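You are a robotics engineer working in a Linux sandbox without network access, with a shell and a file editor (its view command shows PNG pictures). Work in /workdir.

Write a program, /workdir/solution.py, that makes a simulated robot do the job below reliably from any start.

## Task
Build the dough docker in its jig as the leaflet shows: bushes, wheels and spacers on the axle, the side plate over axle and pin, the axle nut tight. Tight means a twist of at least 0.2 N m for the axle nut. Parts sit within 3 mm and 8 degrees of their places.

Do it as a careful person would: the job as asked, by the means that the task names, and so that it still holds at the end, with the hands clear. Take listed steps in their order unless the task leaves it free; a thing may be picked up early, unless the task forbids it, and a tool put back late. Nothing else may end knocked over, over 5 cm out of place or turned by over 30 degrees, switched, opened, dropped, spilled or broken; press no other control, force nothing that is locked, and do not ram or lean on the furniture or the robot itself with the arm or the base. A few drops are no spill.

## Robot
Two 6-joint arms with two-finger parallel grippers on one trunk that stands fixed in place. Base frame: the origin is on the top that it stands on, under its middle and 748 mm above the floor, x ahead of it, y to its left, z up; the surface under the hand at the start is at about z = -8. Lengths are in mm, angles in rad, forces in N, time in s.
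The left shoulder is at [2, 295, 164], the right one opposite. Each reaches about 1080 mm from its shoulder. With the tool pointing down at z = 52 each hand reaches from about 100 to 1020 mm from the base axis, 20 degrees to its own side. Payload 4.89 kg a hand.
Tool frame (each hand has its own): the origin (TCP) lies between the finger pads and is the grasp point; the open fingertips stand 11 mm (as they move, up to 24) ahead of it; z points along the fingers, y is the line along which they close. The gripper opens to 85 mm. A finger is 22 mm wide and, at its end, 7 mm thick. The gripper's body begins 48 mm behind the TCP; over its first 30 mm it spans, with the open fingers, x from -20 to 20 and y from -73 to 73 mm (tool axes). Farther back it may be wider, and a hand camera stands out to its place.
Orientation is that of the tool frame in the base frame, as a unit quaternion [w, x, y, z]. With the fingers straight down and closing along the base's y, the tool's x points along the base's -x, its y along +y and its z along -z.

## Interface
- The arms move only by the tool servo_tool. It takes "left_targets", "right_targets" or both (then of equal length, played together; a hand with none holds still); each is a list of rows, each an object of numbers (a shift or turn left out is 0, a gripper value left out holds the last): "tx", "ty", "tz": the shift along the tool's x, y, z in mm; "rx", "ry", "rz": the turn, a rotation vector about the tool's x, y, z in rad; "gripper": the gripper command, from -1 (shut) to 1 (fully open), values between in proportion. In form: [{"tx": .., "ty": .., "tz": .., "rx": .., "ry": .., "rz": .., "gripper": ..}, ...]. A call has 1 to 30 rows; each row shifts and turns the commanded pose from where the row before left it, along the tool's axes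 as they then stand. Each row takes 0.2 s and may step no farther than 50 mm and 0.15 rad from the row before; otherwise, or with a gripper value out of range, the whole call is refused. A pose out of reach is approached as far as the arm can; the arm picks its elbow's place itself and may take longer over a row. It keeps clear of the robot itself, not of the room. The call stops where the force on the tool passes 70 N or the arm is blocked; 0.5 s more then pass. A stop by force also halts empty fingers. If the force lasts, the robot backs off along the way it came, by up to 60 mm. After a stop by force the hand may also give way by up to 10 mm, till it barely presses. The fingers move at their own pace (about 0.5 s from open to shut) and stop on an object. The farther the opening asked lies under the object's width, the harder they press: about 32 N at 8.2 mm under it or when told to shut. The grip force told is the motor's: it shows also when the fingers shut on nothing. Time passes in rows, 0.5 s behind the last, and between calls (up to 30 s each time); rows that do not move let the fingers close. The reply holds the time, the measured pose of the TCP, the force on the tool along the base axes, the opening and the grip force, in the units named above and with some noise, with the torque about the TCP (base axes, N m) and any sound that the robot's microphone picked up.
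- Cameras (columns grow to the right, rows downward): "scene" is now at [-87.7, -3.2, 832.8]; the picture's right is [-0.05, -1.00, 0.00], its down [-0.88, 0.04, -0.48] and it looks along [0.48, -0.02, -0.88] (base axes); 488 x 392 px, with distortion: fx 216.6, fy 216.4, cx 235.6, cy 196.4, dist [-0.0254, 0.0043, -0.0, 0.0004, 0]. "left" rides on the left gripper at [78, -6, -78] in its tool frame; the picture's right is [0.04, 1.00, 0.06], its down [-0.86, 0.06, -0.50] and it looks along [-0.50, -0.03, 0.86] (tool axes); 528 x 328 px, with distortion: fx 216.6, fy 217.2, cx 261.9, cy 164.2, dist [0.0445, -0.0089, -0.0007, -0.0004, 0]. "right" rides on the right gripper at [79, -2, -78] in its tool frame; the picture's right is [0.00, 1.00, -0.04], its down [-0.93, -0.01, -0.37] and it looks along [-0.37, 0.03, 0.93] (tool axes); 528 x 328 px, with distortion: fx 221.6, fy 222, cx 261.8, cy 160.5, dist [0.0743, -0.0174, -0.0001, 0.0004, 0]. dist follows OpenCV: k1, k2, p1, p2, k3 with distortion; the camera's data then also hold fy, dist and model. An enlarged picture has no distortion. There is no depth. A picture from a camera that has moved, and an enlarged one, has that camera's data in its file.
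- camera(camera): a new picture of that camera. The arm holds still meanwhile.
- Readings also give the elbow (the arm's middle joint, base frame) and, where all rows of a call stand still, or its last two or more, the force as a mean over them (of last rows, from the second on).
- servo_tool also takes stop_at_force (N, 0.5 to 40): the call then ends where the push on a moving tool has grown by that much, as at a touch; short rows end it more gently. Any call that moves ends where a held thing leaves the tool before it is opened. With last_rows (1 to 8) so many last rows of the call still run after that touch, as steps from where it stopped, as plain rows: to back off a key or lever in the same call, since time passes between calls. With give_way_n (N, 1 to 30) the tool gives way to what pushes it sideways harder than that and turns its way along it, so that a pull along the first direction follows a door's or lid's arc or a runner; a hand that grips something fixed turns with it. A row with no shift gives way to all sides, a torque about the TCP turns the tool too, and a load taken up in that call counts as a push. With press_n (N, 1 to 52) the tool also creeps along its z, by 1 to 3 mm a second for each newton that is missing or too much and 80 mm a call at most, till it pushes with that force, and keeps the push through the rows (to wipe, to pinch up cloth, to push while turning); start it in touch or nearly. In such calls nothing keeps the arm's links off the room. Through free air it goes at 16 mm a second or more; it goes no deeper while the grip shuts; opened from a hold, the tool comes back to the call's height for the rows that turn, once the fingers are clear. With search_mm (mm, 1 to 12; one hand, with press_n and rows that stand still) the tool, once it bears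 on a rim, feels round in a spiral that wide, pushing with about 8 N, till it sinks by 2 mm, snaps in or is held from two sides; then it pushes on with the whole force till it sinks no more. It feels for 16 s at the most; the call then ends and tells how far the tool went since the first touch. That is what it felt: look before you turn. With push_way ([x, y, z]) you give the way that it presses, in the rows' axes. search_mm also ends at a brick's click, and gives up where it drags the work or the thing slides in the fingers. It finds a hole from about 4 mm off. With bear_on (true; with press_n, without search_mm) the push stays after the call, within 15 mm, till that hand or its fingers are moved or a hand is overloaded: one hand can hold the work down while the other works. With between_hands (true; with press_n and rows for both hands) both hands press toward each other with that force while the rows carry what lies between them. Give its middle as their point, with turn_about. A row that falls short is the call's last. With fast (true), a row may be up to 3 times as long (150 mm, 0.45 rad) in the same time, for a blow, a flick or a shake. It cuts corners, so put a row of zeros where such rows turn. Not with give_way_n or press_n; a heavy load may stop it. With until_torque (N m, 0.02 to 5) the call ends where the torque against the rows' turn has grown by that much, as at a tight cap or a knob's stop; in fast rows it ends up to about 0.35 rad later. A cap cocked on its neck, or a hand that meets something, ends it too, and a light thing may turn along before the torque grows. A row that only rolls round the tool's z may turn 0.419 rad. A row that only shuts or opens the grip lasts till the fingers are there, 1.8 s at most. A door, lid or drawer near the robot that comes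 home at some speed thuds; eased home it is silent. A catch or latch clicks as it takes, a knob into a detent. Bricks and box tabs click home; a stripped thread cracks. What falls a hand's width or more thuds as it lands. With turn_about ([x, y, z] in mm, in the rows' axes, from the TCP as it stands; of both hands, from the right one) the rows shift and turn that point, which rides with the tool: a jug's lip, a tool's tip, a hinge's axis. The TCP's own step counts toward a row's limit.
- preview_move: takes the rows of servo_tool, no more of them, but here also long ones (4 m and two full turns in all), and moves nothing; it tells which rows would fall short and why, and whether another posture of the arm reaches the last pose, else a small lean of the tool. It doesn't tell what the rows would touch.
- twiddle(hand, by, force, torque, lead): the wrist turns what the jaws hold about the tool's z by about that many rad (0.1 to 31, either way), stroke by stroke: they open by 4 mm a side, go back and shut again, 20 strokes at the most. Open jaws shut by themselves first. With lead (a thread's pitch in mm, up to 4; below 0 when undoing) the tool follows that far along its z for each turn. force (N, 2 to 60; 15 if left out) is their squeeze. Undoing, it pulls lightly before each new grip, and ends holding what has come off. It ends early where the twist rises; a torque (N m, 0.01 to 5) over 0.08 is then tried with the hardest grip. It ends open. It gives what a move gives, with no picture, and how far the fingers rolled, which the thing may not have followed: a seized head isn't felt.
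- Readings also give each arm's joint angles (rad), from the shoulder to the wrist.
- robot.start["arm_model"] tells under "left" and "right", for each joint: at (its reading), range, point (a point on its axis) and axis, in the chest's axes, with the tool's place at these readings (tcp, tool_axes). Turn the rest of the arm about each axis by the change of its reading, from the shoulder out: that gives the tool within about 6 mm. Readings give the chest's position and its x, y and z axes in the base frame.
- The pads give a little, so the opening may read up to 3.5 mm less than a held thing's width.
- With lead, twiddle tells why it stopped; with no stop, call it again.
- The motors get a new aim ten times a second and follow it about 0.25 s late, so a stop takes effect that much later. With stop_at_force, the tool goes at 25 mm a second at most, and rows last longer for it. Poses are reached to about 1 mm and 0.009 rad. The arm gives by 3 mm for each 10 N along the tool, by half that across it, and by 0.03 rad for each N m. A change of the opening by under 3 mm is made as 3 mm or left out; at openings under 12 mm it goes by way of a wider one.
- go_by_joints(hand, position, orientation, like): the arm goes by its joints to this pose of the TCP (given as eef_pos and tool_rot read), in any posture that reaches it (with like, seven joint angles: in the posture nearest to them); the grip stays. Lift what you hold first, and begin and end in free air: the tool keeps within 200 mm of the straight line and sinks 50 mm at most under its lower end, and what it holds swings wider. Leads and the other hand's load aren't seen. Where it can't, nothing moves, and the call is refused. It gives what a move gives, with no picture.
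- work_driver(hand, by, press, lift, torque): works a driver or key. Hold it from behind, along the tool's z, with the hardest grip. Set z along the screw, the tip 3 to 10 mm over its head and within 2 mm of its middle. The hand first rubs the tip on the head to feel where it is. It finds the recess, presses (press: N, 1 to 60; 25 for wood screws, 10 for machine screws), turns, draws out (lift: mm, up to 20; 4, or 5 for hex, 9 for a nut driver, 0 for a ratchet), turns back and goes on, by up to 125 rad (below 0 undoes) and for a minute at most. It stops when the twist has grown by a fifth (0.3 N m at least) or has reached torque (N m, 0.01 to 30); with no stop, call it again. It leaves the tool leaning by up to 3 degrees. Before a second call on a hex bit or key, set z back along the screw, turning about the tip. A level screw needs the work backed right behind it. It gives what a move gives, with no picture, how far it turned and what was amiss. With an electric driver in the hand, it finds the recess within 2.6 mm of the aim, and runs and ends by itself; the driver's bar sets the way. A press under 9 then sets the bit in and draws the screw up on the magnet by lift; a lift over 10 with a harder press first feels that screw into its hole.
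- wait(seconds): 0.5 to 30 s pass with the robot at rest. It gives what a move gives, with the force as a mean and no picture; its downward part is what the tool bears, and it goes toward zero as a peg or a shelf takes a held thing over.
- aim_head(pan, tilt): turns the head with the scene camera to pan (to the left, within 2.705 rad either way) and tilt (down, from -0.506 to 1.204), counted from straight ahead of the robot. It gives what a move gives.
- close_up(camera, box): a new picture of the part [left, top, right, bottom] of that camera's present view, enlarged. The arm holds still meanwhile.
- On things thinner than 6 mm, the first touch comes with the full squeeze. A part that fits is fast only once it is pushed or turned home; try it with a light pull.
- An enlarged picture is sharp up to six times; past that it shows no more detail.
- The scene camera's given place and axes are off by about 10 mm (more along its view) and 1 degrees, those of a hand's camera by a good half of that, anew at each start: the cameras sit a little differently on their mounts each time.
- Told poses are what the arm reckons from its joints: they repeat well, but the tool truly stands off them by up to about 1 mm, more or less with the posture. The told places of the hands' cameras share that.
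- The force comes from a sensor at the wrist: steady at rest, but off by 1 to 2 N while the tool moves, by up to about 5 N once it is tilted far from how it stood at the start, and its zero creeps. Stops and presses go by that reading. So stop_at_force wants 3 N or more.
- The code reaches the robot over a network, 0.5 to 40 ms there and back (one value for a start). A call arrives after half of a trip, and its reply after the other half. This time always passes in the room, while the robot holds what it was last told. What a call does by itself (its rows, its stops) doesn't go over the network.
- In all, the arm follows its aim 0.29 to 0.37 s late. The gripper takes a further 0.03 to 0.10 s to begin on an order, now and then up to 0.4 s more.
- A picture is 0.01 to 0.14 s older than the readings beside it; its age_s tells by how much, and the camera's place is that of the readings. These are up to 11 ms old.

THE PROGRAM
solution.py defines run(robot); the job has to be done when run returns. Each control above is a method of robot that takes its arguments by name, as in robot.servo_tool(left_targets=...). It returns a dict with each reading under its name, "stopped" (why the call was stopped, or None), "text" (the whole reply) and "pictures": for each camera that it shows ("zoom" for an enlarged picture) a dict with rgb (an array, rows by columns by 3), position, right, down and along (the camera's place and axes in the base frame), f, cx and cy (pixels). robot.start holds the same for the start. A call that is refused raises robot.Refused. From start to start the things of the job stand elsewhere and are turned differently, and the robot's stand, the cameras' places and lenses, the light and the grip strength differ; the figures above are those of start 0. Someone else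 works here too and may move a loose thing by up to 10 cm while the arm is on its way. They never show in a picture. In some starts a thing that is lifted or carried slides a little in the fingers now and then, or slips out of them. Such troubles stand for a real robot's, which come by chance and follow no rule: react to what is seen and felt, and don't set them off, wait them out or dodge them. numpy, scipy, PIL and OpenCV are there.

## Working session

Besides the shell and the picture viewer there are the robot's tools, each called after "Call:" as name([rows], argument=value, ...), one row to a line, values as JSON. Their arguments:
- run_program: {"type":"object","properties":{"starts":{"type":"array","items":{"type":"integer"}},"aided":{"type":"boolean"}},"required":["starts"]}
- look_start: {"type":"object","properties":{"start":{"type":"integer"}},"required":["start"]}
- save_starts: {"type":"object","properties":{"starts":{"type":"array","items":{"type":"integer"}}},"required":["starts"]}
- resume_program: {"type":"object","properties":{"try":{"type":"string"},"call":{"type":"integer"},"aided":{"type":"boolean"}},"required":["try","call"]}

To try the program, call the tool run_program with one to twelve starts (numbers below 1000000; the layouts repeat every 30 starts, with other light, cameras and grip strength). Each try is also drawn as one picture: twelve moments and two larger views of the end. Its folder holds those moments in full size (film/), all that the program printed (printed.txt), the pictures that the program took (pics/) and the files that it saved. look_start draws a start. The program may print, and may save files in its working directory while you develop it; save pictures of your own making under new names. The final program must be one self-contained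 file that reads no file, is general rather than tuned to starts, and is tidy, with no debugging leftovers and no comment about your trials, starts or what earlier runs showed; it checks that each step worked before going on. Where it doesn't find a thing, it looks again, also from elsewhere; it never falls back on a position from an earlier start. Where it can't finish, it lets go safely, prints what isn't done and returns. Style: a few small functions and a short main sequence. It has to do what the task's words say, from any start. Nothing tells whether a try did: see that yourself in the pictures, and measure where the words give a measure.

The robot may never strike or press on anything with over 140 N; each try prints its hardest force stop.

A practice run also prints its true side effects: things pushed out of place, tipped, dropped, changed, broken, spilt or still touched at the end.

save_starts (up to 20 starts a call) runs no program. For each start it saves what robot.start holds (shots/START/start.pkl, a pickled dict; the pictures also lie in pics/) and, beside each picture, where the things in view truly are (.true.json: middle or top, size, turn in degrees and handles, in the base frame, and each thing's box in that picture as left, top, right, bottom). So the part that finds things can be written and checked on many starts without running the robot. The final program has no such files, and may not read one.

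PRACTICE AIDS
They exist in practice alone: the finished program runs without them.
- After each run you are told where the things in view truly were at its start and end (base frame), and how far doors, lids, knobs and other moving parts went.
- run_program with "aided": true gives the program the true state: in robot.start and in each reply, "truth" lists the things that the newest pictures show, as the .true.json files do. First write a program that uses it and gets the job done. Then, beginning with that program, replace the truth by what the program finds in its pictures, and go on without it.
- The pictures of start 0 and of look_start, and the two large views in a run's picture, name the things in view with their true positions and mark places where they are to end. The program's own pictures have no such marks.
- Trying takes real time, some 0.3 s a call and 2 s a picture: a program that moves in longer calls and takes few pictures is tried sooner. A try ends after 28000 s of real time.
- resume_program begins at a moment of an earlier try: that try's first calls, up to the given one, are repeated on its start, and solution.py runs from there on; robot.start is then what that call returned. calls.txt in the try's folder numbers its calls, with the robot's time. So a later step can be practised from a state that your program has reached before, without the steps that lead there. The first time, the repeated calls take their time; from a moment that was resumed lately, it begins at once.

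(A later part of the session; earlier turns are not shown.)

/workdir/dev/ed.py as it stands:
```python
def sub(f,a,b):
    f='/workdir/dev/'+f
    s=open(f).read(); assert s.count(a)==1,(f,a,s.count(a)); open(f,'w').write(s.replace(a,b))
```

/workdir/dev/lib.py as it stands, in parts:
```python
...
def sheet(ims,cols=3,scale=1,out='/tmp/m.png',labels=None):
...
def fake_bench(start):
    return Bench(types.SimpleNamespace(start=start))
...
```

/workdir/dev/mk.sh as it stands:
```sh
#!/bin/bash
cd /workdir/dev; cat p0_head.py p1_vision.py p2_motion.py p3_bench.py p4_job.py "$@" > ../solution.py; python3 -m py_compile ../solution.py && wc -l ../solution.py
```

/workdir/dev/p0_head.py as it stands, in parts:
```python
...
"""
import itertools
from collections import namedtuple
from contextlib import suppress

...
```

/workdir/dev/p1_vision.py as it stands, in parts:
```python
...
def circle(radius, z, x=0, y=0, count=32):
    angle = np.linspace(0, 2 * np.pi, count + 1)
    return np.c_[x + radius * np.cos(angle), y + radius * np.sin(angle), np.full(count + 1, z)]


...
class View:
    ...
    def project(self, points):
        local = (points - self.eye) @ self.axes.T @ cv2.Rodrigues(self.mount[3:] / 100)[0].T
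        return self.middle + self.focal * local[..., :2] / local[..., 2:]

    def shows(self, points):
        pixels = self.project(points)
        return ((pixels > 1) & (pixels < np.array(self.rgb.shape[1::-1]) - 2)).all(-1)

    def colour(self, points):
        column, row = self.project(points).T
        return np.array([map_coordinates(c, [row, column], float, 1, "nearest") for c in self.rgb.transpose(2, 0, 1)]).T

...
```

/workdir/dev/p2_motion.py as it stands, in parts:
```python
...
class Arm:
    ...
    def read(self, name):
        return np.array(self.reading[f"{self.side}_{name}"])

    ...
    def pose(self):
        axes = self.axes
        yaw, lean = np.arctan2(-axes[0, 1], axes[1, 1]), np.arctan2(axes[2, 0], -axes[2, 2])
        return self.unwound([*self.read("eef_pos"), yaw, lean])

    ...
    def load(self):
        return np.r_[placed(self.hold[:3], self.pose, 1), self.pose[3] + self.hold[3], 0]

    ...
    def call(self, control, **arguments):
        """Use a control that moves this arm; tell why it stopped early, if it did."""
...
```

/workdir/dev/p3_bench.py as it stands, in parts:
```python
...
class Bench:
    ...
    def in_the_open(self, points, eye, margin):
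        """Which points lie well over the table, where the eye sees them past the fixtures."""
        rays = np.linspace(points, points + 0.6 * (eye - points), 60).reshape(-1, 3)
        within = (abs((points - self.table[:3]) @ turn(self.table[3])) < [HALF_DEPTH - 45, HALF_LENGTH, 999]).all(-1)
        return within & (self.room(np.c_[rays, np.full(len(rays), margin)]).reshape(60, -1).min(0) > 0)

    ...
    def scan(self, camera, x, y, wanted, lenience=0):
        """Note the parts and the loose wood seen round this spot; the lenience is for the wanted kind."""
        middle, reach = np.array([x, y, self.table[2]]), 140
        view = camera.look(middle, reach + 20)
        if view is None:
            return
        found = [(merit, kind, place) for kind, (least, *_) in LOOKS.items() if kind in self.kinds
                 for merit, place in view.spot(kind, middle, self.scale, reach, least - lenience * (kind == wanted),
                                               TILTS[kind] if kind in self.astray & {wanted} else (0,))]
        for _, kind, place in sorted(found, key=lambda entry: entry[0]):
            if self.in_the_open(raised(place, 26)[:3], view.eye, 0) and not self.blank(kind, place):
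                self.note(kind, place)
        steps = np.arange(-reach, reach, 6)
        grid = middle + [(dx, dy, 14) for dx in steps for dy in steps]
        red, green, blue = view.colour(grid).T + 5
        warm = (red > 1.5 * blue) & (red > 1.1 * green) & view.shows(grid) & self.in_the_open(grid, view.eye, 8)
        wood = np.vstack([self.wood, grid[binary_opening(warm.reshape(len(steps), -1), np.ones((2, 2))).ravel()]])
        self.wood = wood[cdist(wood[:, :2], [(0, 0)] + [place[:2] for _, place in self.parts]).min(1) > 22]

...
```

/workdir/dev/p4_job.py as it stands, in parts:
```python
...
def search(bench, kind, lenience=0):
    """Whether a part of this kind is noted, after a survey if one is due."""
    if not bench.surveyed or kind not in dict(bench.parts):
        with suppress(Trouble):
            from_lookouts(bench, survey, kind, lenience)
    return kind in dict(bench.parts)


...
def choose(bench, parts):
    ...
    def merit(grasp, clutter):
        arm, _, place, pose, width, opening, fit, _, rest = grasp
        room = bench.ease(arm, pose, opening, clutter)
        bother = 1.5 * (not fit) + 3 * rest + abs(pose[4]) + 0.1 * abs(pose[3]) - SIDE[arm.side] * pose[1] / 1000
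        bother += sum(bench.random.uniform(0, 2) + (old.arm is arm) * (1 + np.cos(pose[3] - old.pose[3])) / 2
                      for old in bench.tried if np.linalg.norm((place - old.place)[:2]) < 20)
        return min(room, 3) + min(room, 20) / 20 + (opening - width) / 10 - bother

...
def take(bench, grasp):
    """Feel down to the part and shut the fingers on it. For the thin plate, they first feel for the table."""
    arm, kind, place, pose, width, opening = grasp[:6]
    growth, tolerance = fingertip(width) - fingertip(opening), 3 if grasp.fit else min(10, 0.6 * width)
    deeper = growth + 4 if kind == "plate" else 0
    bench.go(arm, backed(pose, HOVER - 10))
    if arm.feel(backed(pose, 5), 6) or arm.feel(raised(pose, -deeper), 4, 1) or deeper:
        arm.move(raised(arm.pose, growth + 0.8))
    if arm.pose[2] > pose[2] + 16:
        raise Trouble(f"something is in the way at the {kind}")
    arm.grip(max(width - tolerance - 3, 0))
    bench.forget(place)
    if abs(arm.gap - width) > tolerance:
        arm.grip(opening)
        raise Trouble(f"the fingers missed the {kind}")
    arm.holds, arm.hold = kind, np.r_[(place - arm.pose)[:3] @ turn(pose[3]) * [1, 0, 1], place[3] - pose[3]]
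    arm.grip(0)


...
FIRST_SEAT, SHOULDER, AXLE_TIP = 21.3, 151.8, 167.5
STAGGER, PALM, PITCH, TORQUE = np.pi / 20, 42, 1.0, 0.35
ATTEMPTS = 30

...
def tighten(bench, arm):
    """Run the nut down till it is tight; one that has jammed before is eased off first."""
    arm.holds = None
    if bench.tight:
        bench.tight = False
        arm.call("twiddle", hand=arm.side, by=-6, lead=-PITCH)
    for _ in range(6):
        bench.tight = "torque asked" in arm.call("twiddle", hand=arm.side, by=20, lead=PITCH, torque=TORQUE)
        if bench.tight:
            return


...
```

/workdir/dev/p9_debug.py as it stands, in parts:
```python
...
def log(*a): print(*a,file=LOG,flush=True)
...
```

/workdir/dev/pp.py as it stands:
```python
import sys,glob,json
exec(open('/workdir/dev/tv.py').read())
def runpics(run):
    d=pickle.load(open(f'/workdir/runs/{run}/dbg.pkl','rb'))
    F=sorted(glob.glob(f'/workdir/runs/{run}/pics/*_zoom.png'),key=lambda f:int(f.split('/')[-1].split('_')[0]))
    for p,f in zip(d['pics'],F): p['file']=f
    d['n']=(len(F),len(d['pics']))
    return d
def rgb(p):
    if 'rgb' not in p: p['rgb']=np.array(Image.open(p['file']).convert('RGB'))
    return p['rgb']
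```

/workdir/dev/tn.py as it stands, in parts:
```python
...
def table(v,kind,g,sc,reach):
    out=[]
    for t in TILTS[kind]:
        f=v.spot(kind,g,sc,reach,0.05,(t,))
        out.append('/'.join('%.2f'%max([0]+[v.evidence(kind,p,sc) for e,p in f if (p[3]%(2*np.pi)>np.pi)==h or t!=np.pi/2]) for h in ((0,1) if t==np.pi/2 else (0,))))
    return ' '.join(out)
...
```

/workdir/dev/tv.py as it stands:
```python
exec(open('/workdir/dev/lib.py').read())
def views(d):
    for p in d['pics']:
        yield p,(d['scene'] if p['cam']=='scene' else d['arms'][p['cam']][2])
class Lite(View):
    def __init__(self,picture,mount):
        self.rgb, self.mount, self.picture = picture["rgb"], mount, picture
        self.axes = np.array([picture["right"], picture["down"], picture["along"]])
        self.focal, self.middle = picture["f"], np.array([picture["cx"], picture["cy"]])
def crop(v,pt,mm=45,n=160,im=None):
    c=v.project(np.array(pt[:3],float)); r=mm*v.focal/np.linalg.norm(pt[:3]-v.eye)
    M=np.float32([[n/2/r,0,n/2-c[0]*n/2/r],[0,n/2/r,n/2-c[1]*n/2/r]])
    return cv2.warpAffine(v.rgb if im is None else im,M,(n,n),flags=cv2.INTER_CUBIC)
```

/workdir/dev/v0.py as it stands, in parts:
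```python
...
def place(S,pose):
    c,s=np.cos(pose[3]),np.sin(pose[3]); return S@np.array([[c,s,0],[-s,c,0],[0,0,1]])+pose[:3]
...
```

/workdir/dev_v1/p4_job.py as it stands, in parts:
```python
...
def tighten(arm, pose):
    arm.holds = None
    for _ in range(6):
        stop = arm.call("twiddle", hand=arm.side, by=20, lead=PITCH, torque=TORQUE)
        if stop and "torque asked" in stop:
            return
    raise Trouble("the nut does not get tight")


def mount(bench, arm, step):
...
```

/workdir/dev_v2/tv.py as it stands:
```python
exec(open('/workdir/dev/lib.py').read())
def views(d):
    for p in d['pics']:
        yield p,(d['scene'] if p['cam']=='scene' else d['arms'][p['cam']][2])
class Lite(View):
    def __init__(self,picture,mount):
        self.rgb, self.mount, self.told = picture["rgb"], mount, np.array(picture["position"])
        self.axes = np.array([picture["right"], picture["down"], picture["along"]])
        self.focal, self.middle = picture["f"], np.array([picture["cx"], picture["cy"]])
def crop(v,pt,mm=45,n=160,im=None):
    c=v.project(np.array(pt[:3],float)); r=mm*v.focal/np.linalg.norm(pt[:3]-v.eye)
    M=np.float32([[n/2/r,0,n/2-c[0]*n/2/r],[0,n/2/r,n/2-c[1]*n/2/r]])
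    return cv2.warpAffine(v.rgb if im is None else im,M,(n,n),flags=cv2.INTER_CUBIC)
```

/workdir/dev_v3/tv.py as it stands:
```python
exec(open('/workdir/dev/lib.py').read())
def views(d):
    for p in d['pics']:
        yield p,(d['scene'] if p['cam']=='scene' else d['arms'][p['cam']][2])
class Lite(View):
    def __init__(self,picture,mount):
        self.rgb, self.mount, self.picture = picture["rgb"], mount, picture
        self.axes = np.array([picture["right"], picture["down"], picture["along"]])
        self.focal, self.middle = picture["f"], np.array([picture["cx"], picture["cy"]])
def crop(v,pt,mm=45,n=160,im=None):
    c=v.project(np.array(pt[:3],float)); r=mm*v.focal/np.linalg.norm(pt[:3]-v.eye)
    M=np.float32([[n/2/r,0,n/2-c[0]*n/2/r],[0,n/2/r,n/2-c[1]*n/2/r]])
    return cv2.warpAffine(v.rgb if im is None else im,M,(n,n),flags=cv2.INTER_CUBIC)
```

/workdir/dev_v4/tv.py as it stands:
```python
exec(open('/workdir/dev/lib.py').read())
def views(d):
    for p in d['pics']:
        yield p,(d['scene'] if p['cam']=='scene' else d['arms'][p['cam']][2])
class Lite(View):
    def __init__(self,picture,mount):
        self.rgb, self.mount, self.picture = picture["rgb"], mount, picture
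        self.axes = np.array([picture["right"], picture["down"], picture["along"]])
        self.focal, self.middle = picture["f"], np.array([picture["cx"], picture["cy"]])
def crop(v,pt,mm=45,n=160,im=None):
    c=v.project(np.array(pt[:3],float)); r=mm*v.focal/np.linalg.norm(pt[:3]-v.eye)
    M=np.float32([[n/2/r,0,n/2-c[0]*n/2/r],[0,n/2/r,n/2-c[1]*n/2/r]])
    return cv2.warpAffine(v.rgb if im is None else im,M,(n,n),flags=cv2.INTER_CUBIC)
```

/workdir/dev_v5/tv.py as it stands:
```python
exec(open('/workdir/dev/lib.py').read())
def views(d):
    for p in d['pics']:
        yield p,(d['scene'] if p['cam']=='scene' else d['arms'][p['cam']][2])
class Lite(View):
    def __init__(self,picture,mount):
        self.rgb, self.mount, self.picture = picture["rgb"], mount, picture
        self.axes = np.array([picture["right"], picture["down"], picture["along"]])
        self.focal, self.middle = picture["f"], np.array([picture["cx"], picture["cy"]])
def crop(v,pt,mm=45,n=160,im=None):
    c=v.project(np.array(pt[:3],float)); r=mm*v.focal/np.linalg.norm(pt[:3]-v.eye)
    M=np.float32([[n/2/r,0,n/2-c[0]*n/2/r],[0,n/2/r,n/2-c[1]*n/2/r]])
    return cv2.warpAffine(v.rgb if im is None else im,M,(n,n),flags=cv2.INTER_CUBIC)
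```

View /tmp/m.png

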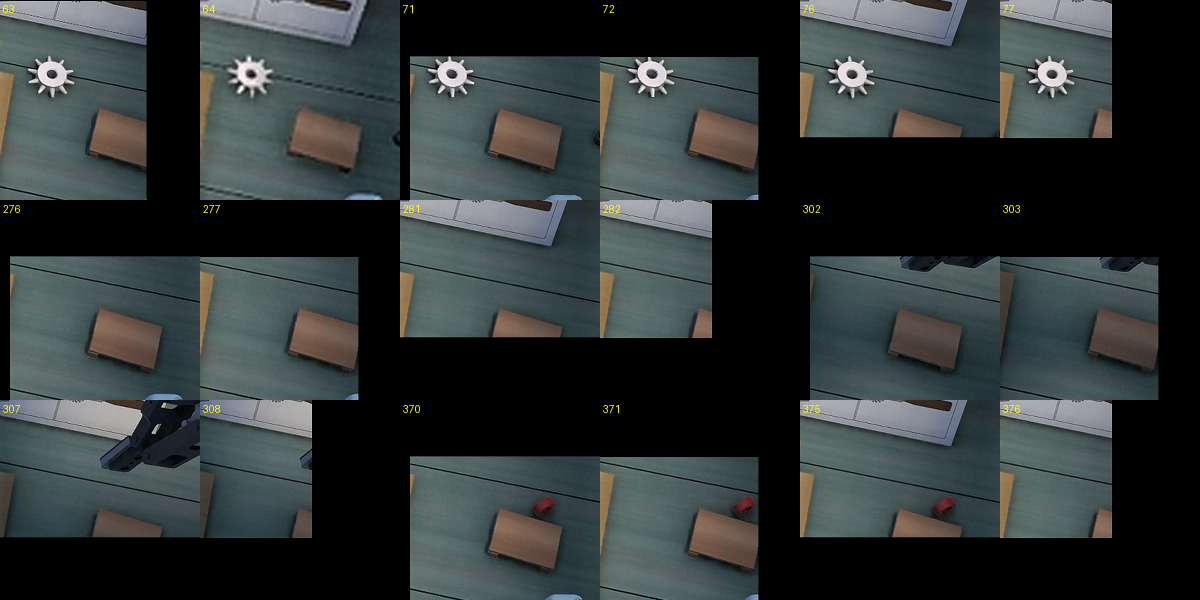

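```bash
cd /workdir; cat > dev/wd2.py <<'E'
exec(open('/workdir/dev/pp.py').read())
st=pickle.load(open('/workdir/shots/0/start.pkl','rb'))
rules={'old':lambda r,g,b,m:(r>1.5*b)&(r>1.1*g),
 'rel':lambda r,g,b,m:(r>1.1*g)&(r>1.5*b*min(1,np.median((r/b)[m]))),
 'both':lambda r,g,b,m:(r>1.1*g)&(r*r>2.0*g*b*min(1,np.median((r*r/g/b)[m]))),
 'abs':lambda r,g,b,m:(r>1.3*b)&(r>1.13*g)}
ims=[];L=[]
for run in sorted(glob.glob('/workdir/runs/039*')):
    run=run.split('/')[-1]; d=runpics(run); b=fake_bench(st); b.fixtures=d['fix']; b.table=d['table']
    k=d['sights'][0]['n']; P=[p for p in d['pics'][:k] if p['cam']=='scene'][-15:]
    W={n:[] for n in rules}
    for p in P:
        rgb(p); v=Lite(p,d['scene'])
        tiles=[np.r_[b.table[:2]+t,b.table[2]] for t in itertools.product((-290,-30,230),range(-520,521,260))]
        middle=min(tiles,key=lambda t:np.linalg.norm(v.project(t)-np.array(v.rgb.shape[1::-1])/2))
        steps=np.arange(-140,140,6); grid=middle+[(dx,dy,14) for dx in steps for dy in steps]
        r,g,bl=v.colour(grid).T+5; m=v.shows(grid)&b.in_the_open(grid,v.eye,8)
        if not m.any(): continue
        for n,f in rules.items(): W[n].append(grid[binary_opening((f(r,g,bl,m)&m).reshape(len(steps),-1),np.ones((2,2))).ravel()])
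    p=d['pics'][0]; rgb(p); v=Lite(p,d['scene'])
    for n in rules:
        w=np.vstack(W[n]); im=v.rgb.copy()
        for q in v.project(w).astype(int): cv2.circle(im,tuple(q),0,(255,0,255),-1)
        ims.append(crop(v,b.table[:3],620,190,im)); L.append(f'{run[9:]} {n} {len(w)}')
sheet(ims,8,1,labels=L)
E
python3 dev/wd2.py
```

```text
(no output)
```

View /tmp/m.png

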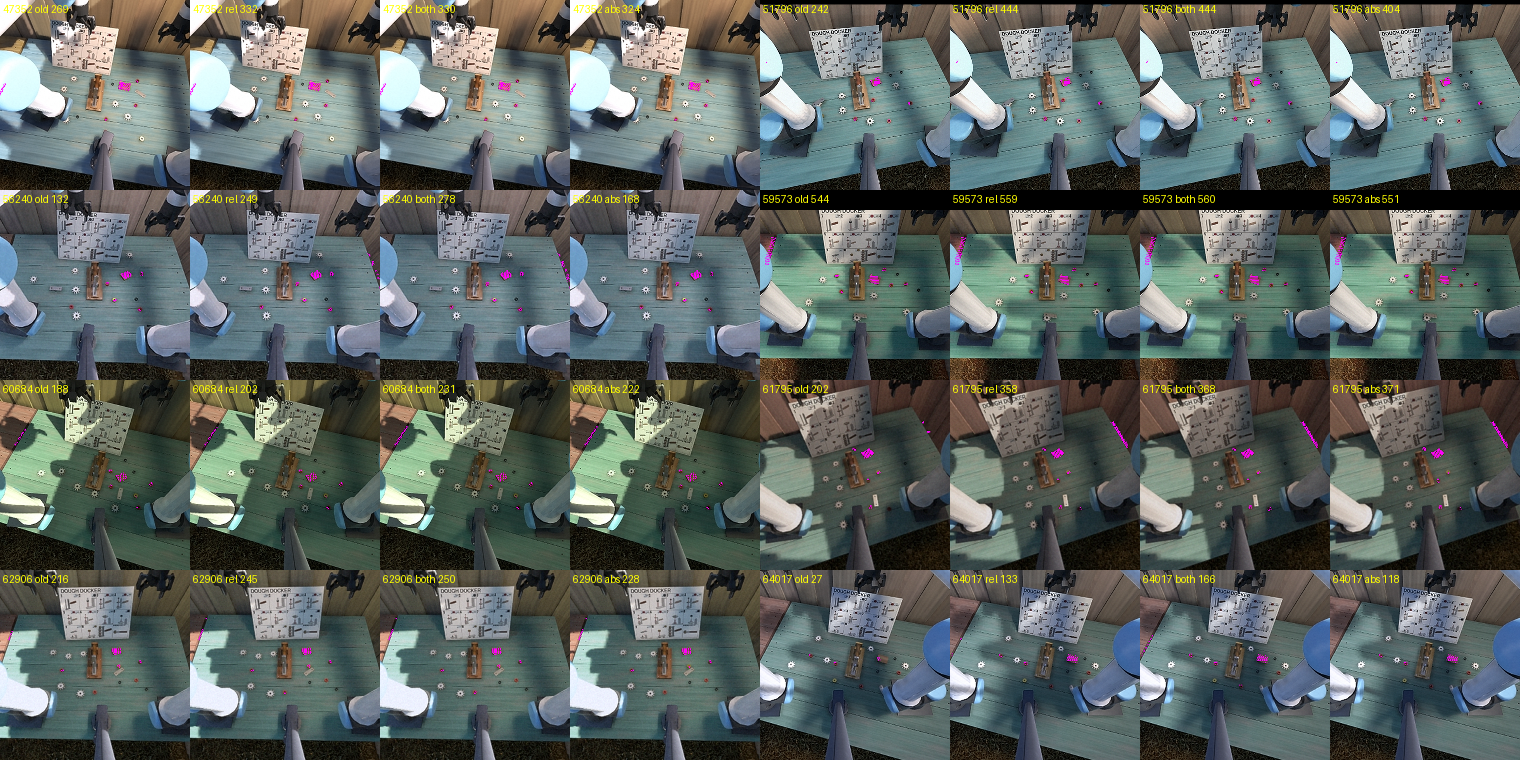

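```bash
cd /workdir; cp -r dev dev_v8; cd dev; python3 - <<'E'
from ed import sub
sub('p0_head.py','import itertools\n','import itertools\nimport re\n')
sub('p3_bench.py','''        warm = (red > 1.5 * blue) & (red > 1.1 * green) & view.shows(grid) & self.in_the_open(grid, view.eye, 8)
''','''        warmth, seen = red * red / (green * blue), view.shows(grid) & self.in_the_open(grid, view.eye, 8)
        warm = seen & (red > 1.1 * green) & (warmth > 2 * min(np.median(np.append(warmth[seen], 1)), 1))
''')
sub('p4_job.py','''STAGGER, PALM, PITCH, TORQUE = np.pi / 20, 42, 1.0, 0.35
''','''STAGGER, PALM, PITCH = np.pi / 20, 42, 1.0
TORQUE, LEAST_TORQUE = 0.35, 0.26  # N m: the twist aimed at, and that which will do where the fingers slip
''')
sub('p4_job.py','''        bench.tight = "torque asked" in arm.call("twiddle", hand=arm.side, by=20, lead=PITCH, torque=TORQUE)
        if bench.tight:
            return
''','''        stop = arm.call("twiddle", hand=arm.side, by=20, lead=PITCH, torque=TORQUE)
        slip = re.search(r"at about ([\\d.]+) N m", stop)
        if "torque asked" in stop or (slip and float(slip[1]) >= LEAST_TORQUE):
            bench.tight = True
            return
''')
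sub('p4_job.py','''        bother += sum(bench.random.uniform(0, 2) + (old.arm is arm) * (1 + np.cos(pose[3] - old.pose[3])) / 2
                      for old in bench.tried if np.linalg.norm((place - old.place)[:2]) < 20)
''','''        for old in bench.tried:
            if np.linalg.norm((place - old.place)[:2]) < 20:
                alike = np.cos(pose[3] - old.pose[3])
                bother += bench.random.uniform(0, 2) + alike ** 2 + (old.arm is arm) * (1 + alike) / 2
''')
sub('p4_job.py','''    if arm.pose[2] > pose[2] + 16:
''','''    by_the_rim = np.sin(place[4]) * abs(np.cos(pose[3] - place[3])) > 0.8  # then it is held only below its middle
    if arm.pose[2] > pose[2] + (6 if by_the_rim else 16):
''')
E
./mk.sh p9_debug.py; awk 'length>120' p0_head.py p1_vision.py p2_motion.py p3_bench.py p4_job.py | wc -l; grep -n -A14 "^def tighten" p4_job.py; python3 -c "
for n in (65128,66239,67350,68461,69572,70683,71794,72905,74016,75127): print(n,n%30,end='; ')"
```

```text
1308 ../solution.py
0
409:def tighten(bench, arm):
410-    """Run the nut down till it is tight; one that has jammed before is eased off first."""
411-    arm.holds = None
412-    if bench.tight:
413-        bench.tight = False
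414-        arm.call("twiddle", hand=arm.side, by=-6, lead=-PITCH)
415-    for _ in range(6):
416-        stop = arm.call("twiddle", hand=arm.side, by=20, lead=PITCH, torque=TORQUE)
417-        slip = re.search(r"at about ([\d.]+) N m", stop)
418-        if "torque asked" in stop or (slip and float(slip[1]) >= LEAST_TORQUE):
419-            bench.tight = True
420-            return
421-
422-
423-def push_home(bench, arm, step, pose):
65128 28; 66239 29; 67350 0; 68461 1; 69572 2; 70683 3; 71794 4; 72905 5; 74016 6; 75127 7; 
```

```bash
cd /workdir/runs; for d in 021_start41 022_start38 024_start12 027_start17 028_start29 032_start22 035_start30777; do echo -n "$d: "; grep twidd $d/log.txt | sed -E 's/.*gap [0-9.]+ [0-9.]+ //; s/it turns too hard, or the strokes slip, at about/slip/; s/the twist at the wrist rose to the torque asked for/TIGHT/; s/\[.fingers rolled: //; s/., .strokes.*//' | tr '\n' '|'; echo; done; python3 - <<'E'
import glob,re,numpy as np
T=[]
for f in glob.glob('/workdir/runs/03*/log.txt'):
    L=[l for l in open(f) if 'twidd' in l]; s=0
    for l in L:
        s+=float(re.search(r'rolled: (-?[\d.]+)',l)[1])
        if 'torque asked' in l or 'too hard' in l: T.append(s); break
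print(len(T),np.percentile(T,[0,5,50,95,100]))
E
```

```text
021_start41:  17.628| 15.708|slip 0.34 N m 9.896|TIGHT 4.468|
022_start38:  19.199| 15.708|slip 0.32 N m 10.332|TIGHT 8.552|
024_start12:  17.453| 15.708| 15.708|slip 0.33 N m 4.695|TIGHT 14.818|
027_start17:  17.279| 15.708|slip 0.33 N m 4.067| 17.104| 15.882| 15.708| 17.279|slip 0.34 N m 6.754| 15.533| 15.708|TIGHT 8.378|
028_start29:  19.199| 15.882|slip 0.30 N m 4.276| 16.93|slip 0.34 N m 3.264| 15.184| 16.057| 12.741|slip 0.34 N m 6.912| 17.802| 15.708|TIGHT 3.613|
032_start22:  17.279| 15.708| 15.708|slip 0.30 N m 13.055|slip 0.34 N m 3.857| 16.232| 17.279|TIGHT 3.875|
035_start30777:  17.279| 15.708| 15.708| 15.708|slip 0.33 N m 3.613|TIGHT 2.112|
59 [31.294  32.5812 41.033  61.8076 68.347 ]
```

Call:
run_program(starts=[62906,64017,65128,66239,67350,68461,69572,70683,71794,72905,74016,75127])

```text
start 62906: the simulator could not run this start; take another

start 64017: the simulator could not run this start; take another

start 65128: the simulator could not run this start; take another

start 66239: the simulator could not run this start; take another

start 67350: the simulator could not run this start; take another

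start 68461: the simulator could not run this start; take another

start 69572: the simulator could not run this start; take another

start 70683: the simulator could not run this start; take another

start 71794: the simulator could not run this start; take another

start 72905: the simulator could not run this start; take another

start 74016: the simulator could not run this start; take another

start 75127: the simulator could not run this start; take another
```

```bash
cd /workdir; df -h . /tmp | cat; du -sh runs shots dev 2>/dev/null; ls runs | tail -5; free -m; python3 -c "import solution; print('imports fine')"
```

```text
Filesystem      Size  Used Avail Use% Mounted on
/dev/vda        252G  3.5G   78G   5% /
/dev/vda        252G  3.5G   78G   5% /
1.4G	runs
163M	shots
75M	dev
039_start59573
039_start60684
039_start61795
039_start62906
039_start64017
               total        used        free      shared  buff/cache   available
Mem:            3983         355        3549          13         311        3628
Swap:              0           0           0
imports fine
```

Call:
run_program(starts=[76238])

```text
start 76238: the program ran to its end; ended at 766 s after 444 calls; force stops 0; side effects: none; picture: runs/041_start76238/film.png
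truly, at the start (base frame, mm): 
truly, at the end (base frame, mm): 
real 1503 s, 444 calls, 101 pics
```

Call:
run_program(starts=[62906,64017,65128,66239,67350,68461,69572,70683,71794,72905,74016,75127])

```text
start 62906: the program ran to its end; ended at 854 s after 464 calls; force stops 0; side effects: none; picture: runs/042_start62906/film.png
truly, at the start (base frame, mm): pin wheel middle [198.0, 253.0, 1.0], turned -69.0 degrees; spacer ring middle [256.0, -207.0, -1.0], turned 110.0 degrees; pin wheel middle [156.0, 129.0, 1.0], turned 103.0 degrees; spacer ring middle [385.0, -239.0, -1.0], turned -52.0 degrees; pin wheel middle [410.0, 234.0, 1.0], turned 22.0 degrees; spacer ring middle [305.0, 264.0, -1.0], turned -120.0 degrees; pin wheel middle [432.0, 341.0, 1.0], turned 38.0 degrees; spacer ring middle [169.0, 44.0, -1.0], turned 76.0 degrees; pin wheel middle [431.0, 137.0, 1.0], turned -60.0 degrees; side plate middle [313.0, -102.0, -3.0], turned 128.0 degrees; axle nut middle [347.0, -101.0, 1.0], turned 40.0 degrees; wooden rest middle [466.0, -87.0, 1.0], turned -79.0 degrees; leaflet middle [662.0, 55.0, 135.0], turned -86.0 degrees; docker frame middle [370.0, 57.0, 79.0], turned -89.0 degrees
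truly, at the end (base frame, mm): end bush middle [290.0, 55.0, 128.0], turned 28.0 degrees; pin wheel middle [290.0, 55.0, 117.0], turned -80.0 degrees; pin wheel middle [290.0, 55.0, 73.0], turned 101.0 degrees; spacer ring middle [290.0, 55.0, 62.0], turned -49.0 degrees; pin wheel middle [290.0, 55.0, 51.0], turned 45.0 degrees; spacer ring middle [290.0, 55.0, 40.0], turned -117.0 degrees; pin wheel middle [289.0, 55.0, 29.0], turned 28.0 degrees; spacer ring middle [290.0, 55.0, 106.0], turned 76.0 degrees; pin wheel middle [290.0, 55.0, 95.0], turned 46.0 degrees; side plate middle [314.0, 55.0, 137.0], turned 1.0 degrees; axle nut middle [290.0, 55.0, 146.0], turned 129.0 degrees
real 1867 s, 464 calls, 106 pics

start 64017: the program ran to its end; ended at 986 s after 527 calls; force stops 0; side effects: none; picture: runs/042_start64017/film.png
truly, at the start (base frame, mm): 
truly, at the end (base frame, mm): end bush middle [200.0, -92.0, 125.0], turned -46.0 degrees; pin wheel middle [200.0, -93.0, 47.0], turned 174.0 degrees; pin wheel middle [199.0, -93.0, 25.0], turned 156.0 degrees; pin wheel middle [200.0, -92.0, 114.0], turned 50.0 degrees; pin wheel middle [199.0, -92.0, 69.0], turned -179.0 degrees; pin wheel middle [200.0, -92.0, 91.0], turned -149.0 degrees; side plate middle [222.0, -98.0, 134.0], turned 166.0 degrees; axle nut middle [199.0, -92.0, 143.0], turned 79.0 degrees; leaflet middle [558.0, -160.0, 123.0], turned -105.0 degrees
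real 2002 s, 527 calls, 143 pics

start 65128: the program ran to its end; ended at 1055 s after 616 calls; force stops 0; side effects: none; picture: runs/042_start65128/film.png
truly, at the start (base frame, mm): end bush middle [339.0, -127.0, 1.0], turned 22.0 degrees; pin wheel middle [342.0, 197.0, 3.0], turned -109.0 degrees; pin wheel middle [488.0, -339.0, 3.0], turned -101.0 degrees; spacer ring middle [395.0, -294.0, 1.0], turned 154.0 degrees; pin wheel middle [340.0, 88.0, 3.0], turned 169.0 degrees; spacer ring middle [205.0, 167.0, 1.0], turned 129.0 degrees; pin wheel middle [485.0, 40.0, 3.0], turned 96.0 degrees; spacer ring middle [288.0, -195.0, 1.0], turned -98.0 degrees; pin wheel middle [258.0, 82.0, 3.0], turned 31.0 degrees; side plate middle [193.0, -174.0, -1.0], turned 29.0 degrees; axle nut middle [535.0, -33.0, 3.0], turned -111.0 degrees; docker frame middle [374.0, -57.0, 81.0], turned -84.0 degrees; leaflet middle [676.0, -42.0, 133.0], turned -83.0 degrees
truly, at the end (base frame, mm): end bush middle [293.0, -66.0, 20.0], turned -3.0 degrees; pin wheel middle [294.0, -66.0, 53.0], turned -93.0 degrees; spacer ring middle [293.0, -66.0, 109.0], turned -22.0 degrees; pin wheel middle [293.0, -66.0, 31.0], turned -111.0 degrees; spacer ring middle [293.0, -66.0, 42.0], turned 155.0 degrees; pin wheel middle [294.0, -66.0, 97.0], turned -123.0 degrees; pin wheel middle [294.0, -66.0, 120.0], turned -146.0 degrees; spacer ring middle [293.0, -66.0, 64.0], turned -96.0 degrees; pin wheel middle [293.0, -66.0, 75.0], turned 107.0 degrees; end bush middle [293.0, -65.0, 131.0], turned -45.0 degrees; side plate middle [317.0, -63.0, 139.0], turned 6.0 degrees; axle nut middle [294.0, -65.0, 149.0], turned -86.0 degrees
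step 6: the wheel has slid in the fingers
step 8: the fingers missed the wheel
step 11: the bush is not where it was seen
step 12: the plate slipped out of the fingers
real 2130 s, 616 calls, 203 pics

start 66239: the program ran to its end; ended at 1182 s after 634 calls; force stops 0; side effects: none; picture: runs/042_start66239/film.png
truly, at the start (base frame, mm): pin wheel middle [382.0, -304.0, -3.0], turned -113.0 degrees; spacer ring middle [250.0, -331.0, -5.0], turned 144.0 degrees; pin wheel middle [332.0, -72.0, -3.0], turned 60.0 degrees; spacer ring middle [281.0, -185.0, -5.0], turned -9.0 degrees; spacer ring middle [197.0, -29.0, -5.0], turned -117.0 degrees; pin wheel middle [374.0, 155.0, -3.0], turned -49.0 degrees; spacer ring middle [412.0, -191.0, -5.0], turned 154.0 degrees; pin wheel middle [132.0, 165.0, -3.0], turned -80.0 degrees; side plate middle [547.0, -203.0, -7.0], turned 88.0 degrees; axle nut middle [298.0, 111.0, -2.0], turned -73.0 degrees; docker frame middle [367.0, 35.0, 79.0], turned -80.0 degrees; wooden rest middle [470.0, -98.0, -2.0], turned -84.0 degrees; leaflet middle [650.0, 98.0, 128.0], turned -81.0 degrees
truly, at the end (base frame, mm): pin wheel middle [284.0, 20.0, 27.0], turned -106.0 degrees; pin wheel middle [284.0, 21.0, 73.0], turned 2.0 degrees; pin wheel middle [284.0, 20.0, 119.0], turned -105.0 degrees; pin wheel middle [284.0, 20.0, 50.0], turned -40.0 degrees; pin wheel middle [284.0, 20.0, 96.0], turned -52.0 degrees; end bush middle [284.0, 20.0, 131.0], turned -57.0 degrees; side plate middle [309.0, 24.0, 140.0], turned 10.0 degrees; axle nut middle [284.0, 20.0, 149.0], turned 91.0 degrees
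step 1: the fingers missed the bush
real 2790 s, 634 calls, 198 pics

start 67350: the program ran to its end; ended at 1142 s after 638 calls; force stops 0; side effects: none; picture: runs/042_start67350/film.png
truly, at the start (base frame, mm): end bush middle [414.0, -274.0, -3.0], turned -53.0 degrees; pin wheel middle [125.0, -65.0, -1.0], turned -32.0 degrees; spacer ring middle [178.0, -6.0, -3.0], turned -53.0 degrees; pin wheel middle [408.0, 178.0, -1.0], turned 2.0 degrees; spacer ring middle [222.0, 307.0, -3.0], turned 155.0 degrees; pin wheel middle [199.0, -383.0, -1.0], turned 160.0 degrees; spacer ring middle [206.0, -205.0, -3.0], turned -18.0 degrees; pin wheel middle [225.0, 121.0, -1.0], turned 129.0 degrees; spacer ring middle [467.0, -203.0, -3.0], turned -11.0 degrees; pin wheel middle [439.0, 64.0, -1.0], turned 105.0 degrees; end bush middle [363.0, 50.0, -3.0], turned 175.0 degrees; side plate middle [250.0, 43.0, -5.0], turned -99.0 degrees; axle nut middle [149.0, -218.0, -1.0], turned -153.0 degrees; leaflet middle [633.0, -32.0, 126.0], turned -93.0 degrees; docker frame middle [335.0, -71.0, 81.0], turned -96.0 degrees; wooden rest middle [392.0, -196.0, -1.0], turned -104.0 degrees
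truly, at the end (base frame, mm): end bush middle [252.0, -61.0, 17.0], turned -47.0 degrees; pin wheel middle [252.0, -62.0, 98.0], turned -69.0 degrees; pin wheel middle [252.0, -62.0, 29.0], turned -15.0 degrees; pin wheel middle [252.0, -62.0, 121.0], turned -159.0 degrees; pin wheel middle [252.0, -61.0, 75.0], turned 164.0 degrees; spacer ring middle [252.0, -62.0, 40.0], turned -7.0 degrees; pin wheel middle [252.0, -62.0, 52.0], turned 108.0 degrees; end bush middle [252.0, -62.0, 132.0], turned 170.0 degrees; side plate middle [277.0, -64.0, 141.0], turned -6.0 degrees; axle nut middle [252.0, -62.0, 151.0], turned 164.0 degrees
step 1: the fingers missed the bush
step 10: the fingers missed the wheel
real 2358 s, 638 calls, 206 pics

start 68461: the program ran to its end; ended at 1052 s after 574 calls; force stops 0; side effects: none; picture: runs/042_start68461/film.png
truly, at the start (base frame, mm): pin wheel middle [383.0, 175.0, 5.0], turned -147.0 degrees; spacer ring middle [201.0, -41.0, 3.0], turned -176.0 degrees; pin wheel middle [249.0, -151.0, 5.0], turned 42.0 degrees; spacer ring middle [459.0, -432.0, 3.0], turned -49.0 degrees; pin wheel middle [95.0, 165.0, 5.0], turned 80.0 degrees; spacer ring middle [352.0, -157.0, 3.0], turned -138.0 degrees; pin wheel middle [243.0, 337.0, 5.0], turned -177.0 degrees; spacer ring middle [216.0, 21.0, 3.0], turned -57.0 degrees; pin wheel middle [321.0, 53.0, 5.0], turned -175.0 degrees; end bush middle [383.0, -432.0, 3.0], turned -23.0 degrees; side plate middle [281.0, -391.0, 0.0], turned 36.0 degrees; axle nut middle [233.0, -293.0, 5.0], turned 6.0 degrees; leaflet middle [636.0, 2.0, 141.0], turned -77.0 degrees; docker frame middle [363.0, -62.0, 86.0], turned -86.0 degrees; wooden rest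 middle [452.0, -226.0, 5.0], turned -55.0 degrees
truly, at the end (base frame, mm): end bush middle [280.0, -67.0, 138.0], turned 156.0 degrees; pin wheel middle [279.0, -67.0, 34.0], turned -144.0 degrees; pin wheel middle [279.0, -67.0, 80.0], turned 100.0 degrees; pin wheel middle [280.0, -66.0, 126.0], turned 64.0 degrees; pin wheel middle [279.0, -67.0, 103.0], turned -170.0 degrees; pin wheel middle [279.0, -67.0, 57.0], turned -171.0 degrees; side plate middle [305.0, -65.0, 147.0], turned 4.0 degrees; axle nut middle [280.0, -67.0, 156.0], turned -53.0 degrees; wooden rest middle [453.0, -226.0, 5.0], turned -53.0 degrees
step 12: the plate slipped out of the fingers
step 13: the nut slipped out of the fingers
real 2099 s, 574 calls, 150 pics

start 69572: the program ran to its end; ended at 1886 s after 1010 calls; force stops 0; side effects: none; picture: runs/042_start69572/film.png
truly, at the start (base frame, mm): end bush middle [367.0, 293.0, 0.0], turned -172.0 degrees; pin wheel middle [143.0, -170.0, 2.0], turned 46.0 degrees; pin wheel middle [437.0, 74.0, 2.0], turned 151.0 degrees; pin wheel middle [258.0, -166.0, 2.0], turned 85.0 degrees; spacer ring middle [16.0, -178.0, 0.0], turned 123.0 degrees; pin wheel middle [326.0, -170.0, 2.0], turned -109.0 degrees; pin wheel middle [382.0, 188.0, 2.0], turned -115.0 degrees; side plate middle [221.0, 4.0, -2.0], turned -157.0 degrees; axle nut middle [326.0, -307.0, 3.0], turned -81.0 degrees; leaflet middle [616.0, -142.0, 119.0], turned -99.0 degrees; docker frame middle [361.0, -92.0, 83.0], turned -101.0 degrees; wooden rest middle [393.0, -268.0, 3.0], turned -47.0 degrees
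truly, at the end (base frame, mm): end bush middle [279.0, -75.0, 20.0], turned 179.0 degrees; pin wheel middle [279.0, -76.0, 77.0], turned 17.0 degrees; pin wheel middle [279.0, -76.0, 54.0], turned 144.0 degrees; pin wheel middle [279.0, -76.0, 100.0], turned 143.0 degrees; pin wheel middle [279.0, -76.0, 122.0], turned 125.0 degrees; pin wheel middle [279.0, -76.0, 31.0], turned -130.0 degrees; end bush middle [279.0, -76.0, 134.0], turned 59.0 degrees; side plate middle [304.0, -81.0, 143.0], turned 169.0 degrees; axle nut middle [279.0, -76.0, 152.0], turned 127.0 degrees; leaflet middle [616.0, -142.0, 119.0], turned -99.0 degrees; wooden rest middle [393.0, -268.0, 3.0], turned -47.0 degrees
step 5: the spacer slipped out of the fingers
step 9: the right hand finds no clear way
step 9: the right hand finds no clear way
step 9: the left hand finds no clear way
step 9: the spacer is not where it was seen
step 9: the right hand finds no clear way
step 9: the fingers missed the spacer
real 3437 s, 1010 calls, 463 pics

start 70683: the program ran to its end; ended at 781 s after 425 calls; force stops 0; side effects: none; picture: runs/042_start70683/film.png
truly, at the start (base frame, mm): end bush middle [514.0, -293.0, 0.0], turned 47.0 degrees; pin wheel middle [347.0, 101.0, 2.0], turned -38.0 degrees; pin wheel middle [393.0, 36.0, 2.0], turned -112.0 degrees; pin wheel middle [224.0, 118.0, 2.0], turned 7.0 degrees; spacer ring middle [495.0, -168.0, 0.0], turned 103.0 degrees; pin wheel middle [460.0, 142.0, 2.0], turned -126.0 degrees; pin wheel middle [263.0, 259.0, 2.0], turned -126.0 degrees; side plate middle [370.0, -407.0, -2.0], turned 162.0 degrees; axle nut middle [205.0, -136.0, 3.0], turned 159.0 degrees; leaflet middle [643.0, -5.0, 125.0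], turned -85.0 degrees; wooden rest middle [420.0, -206.0, 3.0], turned -76.0 degrees; docker frame middle [355.0, -61.0, 86.0], turned -89.0 degrees
truly, at the end (base frame, mm): end bush middle [269.0, -63.0, 21.0], turned 38.0 degrees; pin wheel middle [269.0, -62.0, 80.0], turned -5.0 degrees; pin wheel middle [270.0, -63.0, 103.0], turned 9.0 degrees; pin wheel middle [270.0, -63.0, 56.0], turned 8.0 degrees; spacer ring middle [269.0, -63.0, 44.0], turned 112.0 degrees; pin wheel middle [269.0, -63.0, 33.0], turned -119.0 degrees; pin wheel middle [269.0, -63.0, 127.0], turned 100.0 degrees; end bush middle [269.0, -63.0, 138.0], turned 2.0 degrees; side plate middle [295.0, -62.0, 148.0], turned -179.0 degrees; axle nut middle [270.0, -63.0, 157.0], turned 124.0 degrees; wooden rest middle [420.0, -206.0, 3.0], turned -76.0 degrees
real 1521 s, 425 calls, 99 pics

start 71794: the program ran to its end; ended at 1018 s after 549 calls; force stops 0; side effects: none; picture: runs/042_start71794/film.png
truly, at the start (base frame, mm): pin wheel middle [173.0, 48.0, 5.0], turned 61.0 degrees; spacer ring middle [328.0, 33.0, 3.0], turned 10.0 degrees; pin wheel middle [474.0, 31.0, 5.0], turned 172.0 degrees; spacer ring middle [511.0, -335.0, 3.0], turned 38.0 degrees; pin wheel middle [250.0, 220.0, 5.0], turned -139.0 degrees; spacer ring middle [437.0, -230.0, 3.0], turned -74.0 degrees; pin wheel middle [499.0, 152.0, 5.0], turned 171.0 degrees; pin wheel middle [396.0, 176.0, 5.0], turned 135.0 degrees; side plate middle [189.0, 84.0, 0.0], turned 165.0 degrees; axle nut middle [204.0, -120.0, 5.0], turned -37.0 degrees; docker frame middle [371.0, -48.0, 87.0], turned -102.0 degrees; leaflet middle [664.0, 9.0, 139.0], turned -101.0 degrees
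truly, at the end (base frame, mm): end bush middle [287.0, -31.0, 140.0], turned -28.0 degrees; pin wheel middle [287.0, -30.0, 128.0], turned -21.0 degrees; spacer ring middle [287.0, -30.0, 116.0], turned -3.0 degrees; pin wheel middle [287.0, -30.0, 104.0], turned -110.0 degrees; spacer ring middle [287.0, -30.0, 46.0], turned 24.0 degrees; pin wheel middle [287.0, -30.0, 35.0], turned -169.0 degrees; spacer ring middle [287.0, -30.0, 70.0], turned -69.0 degrees; pin wheel middle [287.0, -30.0, 81.0], turned 160.0 degrees; pin wheel middle [287.0, -30.0, 58.0], turned 140.0 degrees; side plate middle [312.0, -35.0, 149.0], turned 168.0 degrees; axle nut middle [287.0, -30.0, 158.0], turned -13.0 degrees
step 2: the fingers missed the wheel
real 2136 s, 549 calls, 173 pics

start 72905: the program ran to its end; ended at 1053 s after 586 calls; force stops 0; side effects: none; picture: runs/042_start72905/film.png
truly, at the start (base frame, mm): pin wheel middle [168.0, 7.0, 2.0], turned 102.0 degrees; spacer ring middle [-7.0, -247.0, 0.0], turned -111.0 degrees; pin wheel middle [397.0, -227.0, 2.0], turned 73.0 degrees; spacer ring middle [347.0, -335.0, 0.0], turned 90.0 degrees; pin wheel middle [290.0, 64.0, 2.0], turned -52.0 degrees; spacer ring middle [263.0, -145.0, 0.0], turned 24.0 degrees; pin wheel middle [194.0, 292.0, 2.0], turned -145.0 degrees; pin wheel middle [279.0, 200.0, 2.0], turned -2.0 degrees; side plate middle [212.0, -240.0, -3.0], turned 0.0 degrees; axle nut middle [70.0, -125.0, 2.0], turned -101.0 degrees; leaflet middle [555.0, -7.0, 131.0], turned -91.0 degrees; docker frame middle [269.0, -80.0, 86.0], turned -92.0 degrees; wooden rest middle [306.0, -241.0, 2.0], turned -92.0 degrees
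truly, at the end (base frame, mm): pin wheel middle [182.0, -76.0, 104.0], turned 115.0 degrees; pin wheel middle [182.0, -76.0, 80.0], turned -49.0 degrees; pin wheel middle [182.0, -76.0, 128.0], turned -155.0 degrees; pin wheel middle [183.0, -76.0, 56.0], turned 8.0 degrees; end bush middle [182.0, -76.0, 139.0], turned -111.0 degrees; side plate middle [208.0, -77.0, 149.0], turned -3.0 degrees; axle nut middle [183.0, -76.0, 159.0], turned -5.0 degrees
real 2141 s, 586 calls, 149 pics

start 74016: the program ran to its end; ended at 1009 s after 571 calls; force stops 0; side effects: none; picture: runs/042_start74016/film.png
truly, at the start (base frame, mm): pin wheel middle [72.0, 193.0, -1.0], turned 173.0 degrees; spacer ring middle [342.0, 199.0, -3.0], turned 80.0 degrees; pin wheel middle [212.0, -224.0, -1.0], turned -65.0 degrees; spacer ring middle [170.0, -96.0, -3.0], turned -78.0 degrees; pin wheel middle [253.0, 532.0, -1.0], turned -138.0 degrees; spacer ring middle [161.0, 171.0, -3.0], turned 116.0 degrees; pin wheel middle [359.0, 341.0, -1.0], turned 84.0 degrees; pin wheel middle [342.0, -207.0, -1.0], turned 173.0 degrees; side plate middle [404.0, 212.0, -6.0], turned -112.0 degrees; axle nut middle [211.0, 223.0, -1.0], turned -163.0 degrees; leaflet middle [603.0, -43.0, 118.0], turned -95.0 degrees; docker frame middle [351.0, 81.0, 78.0], turned -104.0 degrees; wooden rest middle [335.0, -70.0, -1.0], turned -68.0 degrees
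truly, at the end (base frame, mm): pin wheel middle [272.0, 101.0, 73.0], turned 160.0 degrees; spacer ring middle [272.0, 101.0, 39.0], turned 61.0 degrees; pin wheel middle [272.0, 101.0, 95.0], turned -77.0 degrees; pin wheel middle [272.0, 101.0, 118.0], turned -168.0 degrees; pin wheel middle [271.0, 101.0, 28.0], turned 50.0 degrees; pin wheel middle [272.0, 101.0, 50.0], turned 175.0 degrees; end bush middle [272.0, 101.0, 129.0], turned 152.0 degrees; side plate middle [296.0, 95.0, 138.0], turned 165.0 degrees; axle nut middle [272.0, 101.0, 147.0], turned 159.0 degrees
real 2170 s, 571 calls, 171 pics

start 75127: the program ran to its end; ended at 1044 s after 568 calls; force stops 0; side effects: none; picture: runs/042_start75127/film.png
truly, at the start (base frame, mm): pin wheel middle [174.0, 104.0, 7.0], turned -157.0 degrees; spacer ring middle [284.0, -260.0, 5.0], turned 62.0 degrees; pin wheel middle [330.0, -185.0, 7.0], turned 92.0 degrees; spacer ring middle [447.0, -323.0, 5.0], turned 51.0 degrees; pin wheel middle [206.0, 213.0, 7.0], turned -176.0 degrees; pin wheel middle [437.0, 281.0, 7.0], turned -23.0 degrees; pin wheel middle [384.0, 76.0, 7.0], turned 128.0 degrees; end bush middle [465.0, -74.0, 5.0], turned 28.0 degrees; side plate middle [297.0, -359.0, 2.0], turned 160.0 degrees; axle nut middle [365.0, -250.0, 7.0], turned 119.0 degrees; docker frame middle [339.0, -21.0, 91.0], turned -84.0 degrees; leaflet middle [627.0, -74.0, 140.0], turned -86.0 degrees; wooden rest middle [453.0, -171.0, 24.0], turned -79.0 degrees
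truly, at the end (base frame, mm): pin wheel middle [253.0, -31.0, 85.0], turned -147.0 degrees; pin wheel middle [253.0, -30.0, 61.0], turned 101.0 degrees; spacer ring middle [253.0, -30.0, 49.0], turned 54.0 degrees; pin wheel middle [253.0, -30.0, 132.0], turned 177.0 degrees; pin wheel middle [254.0, -30.0, 38.0], turned -38.0 degrees; pin wheel middle [253.0, -30.0, 109.0], turned -165.0 degrees; end bush middle [253.0, -30.0, 144.0], turned -105.0 degrees; side plate middle [279.0, -28.0, 154.0], turned 6.0 degrees; axle nut middle [253.0, -30.0, 163.0], turned -11.0 degrees; wooden rest middle [453.0, -171.0, 24.0], turned -79.0 degrees
real 2116 s, 568 calls, 191 pics
```

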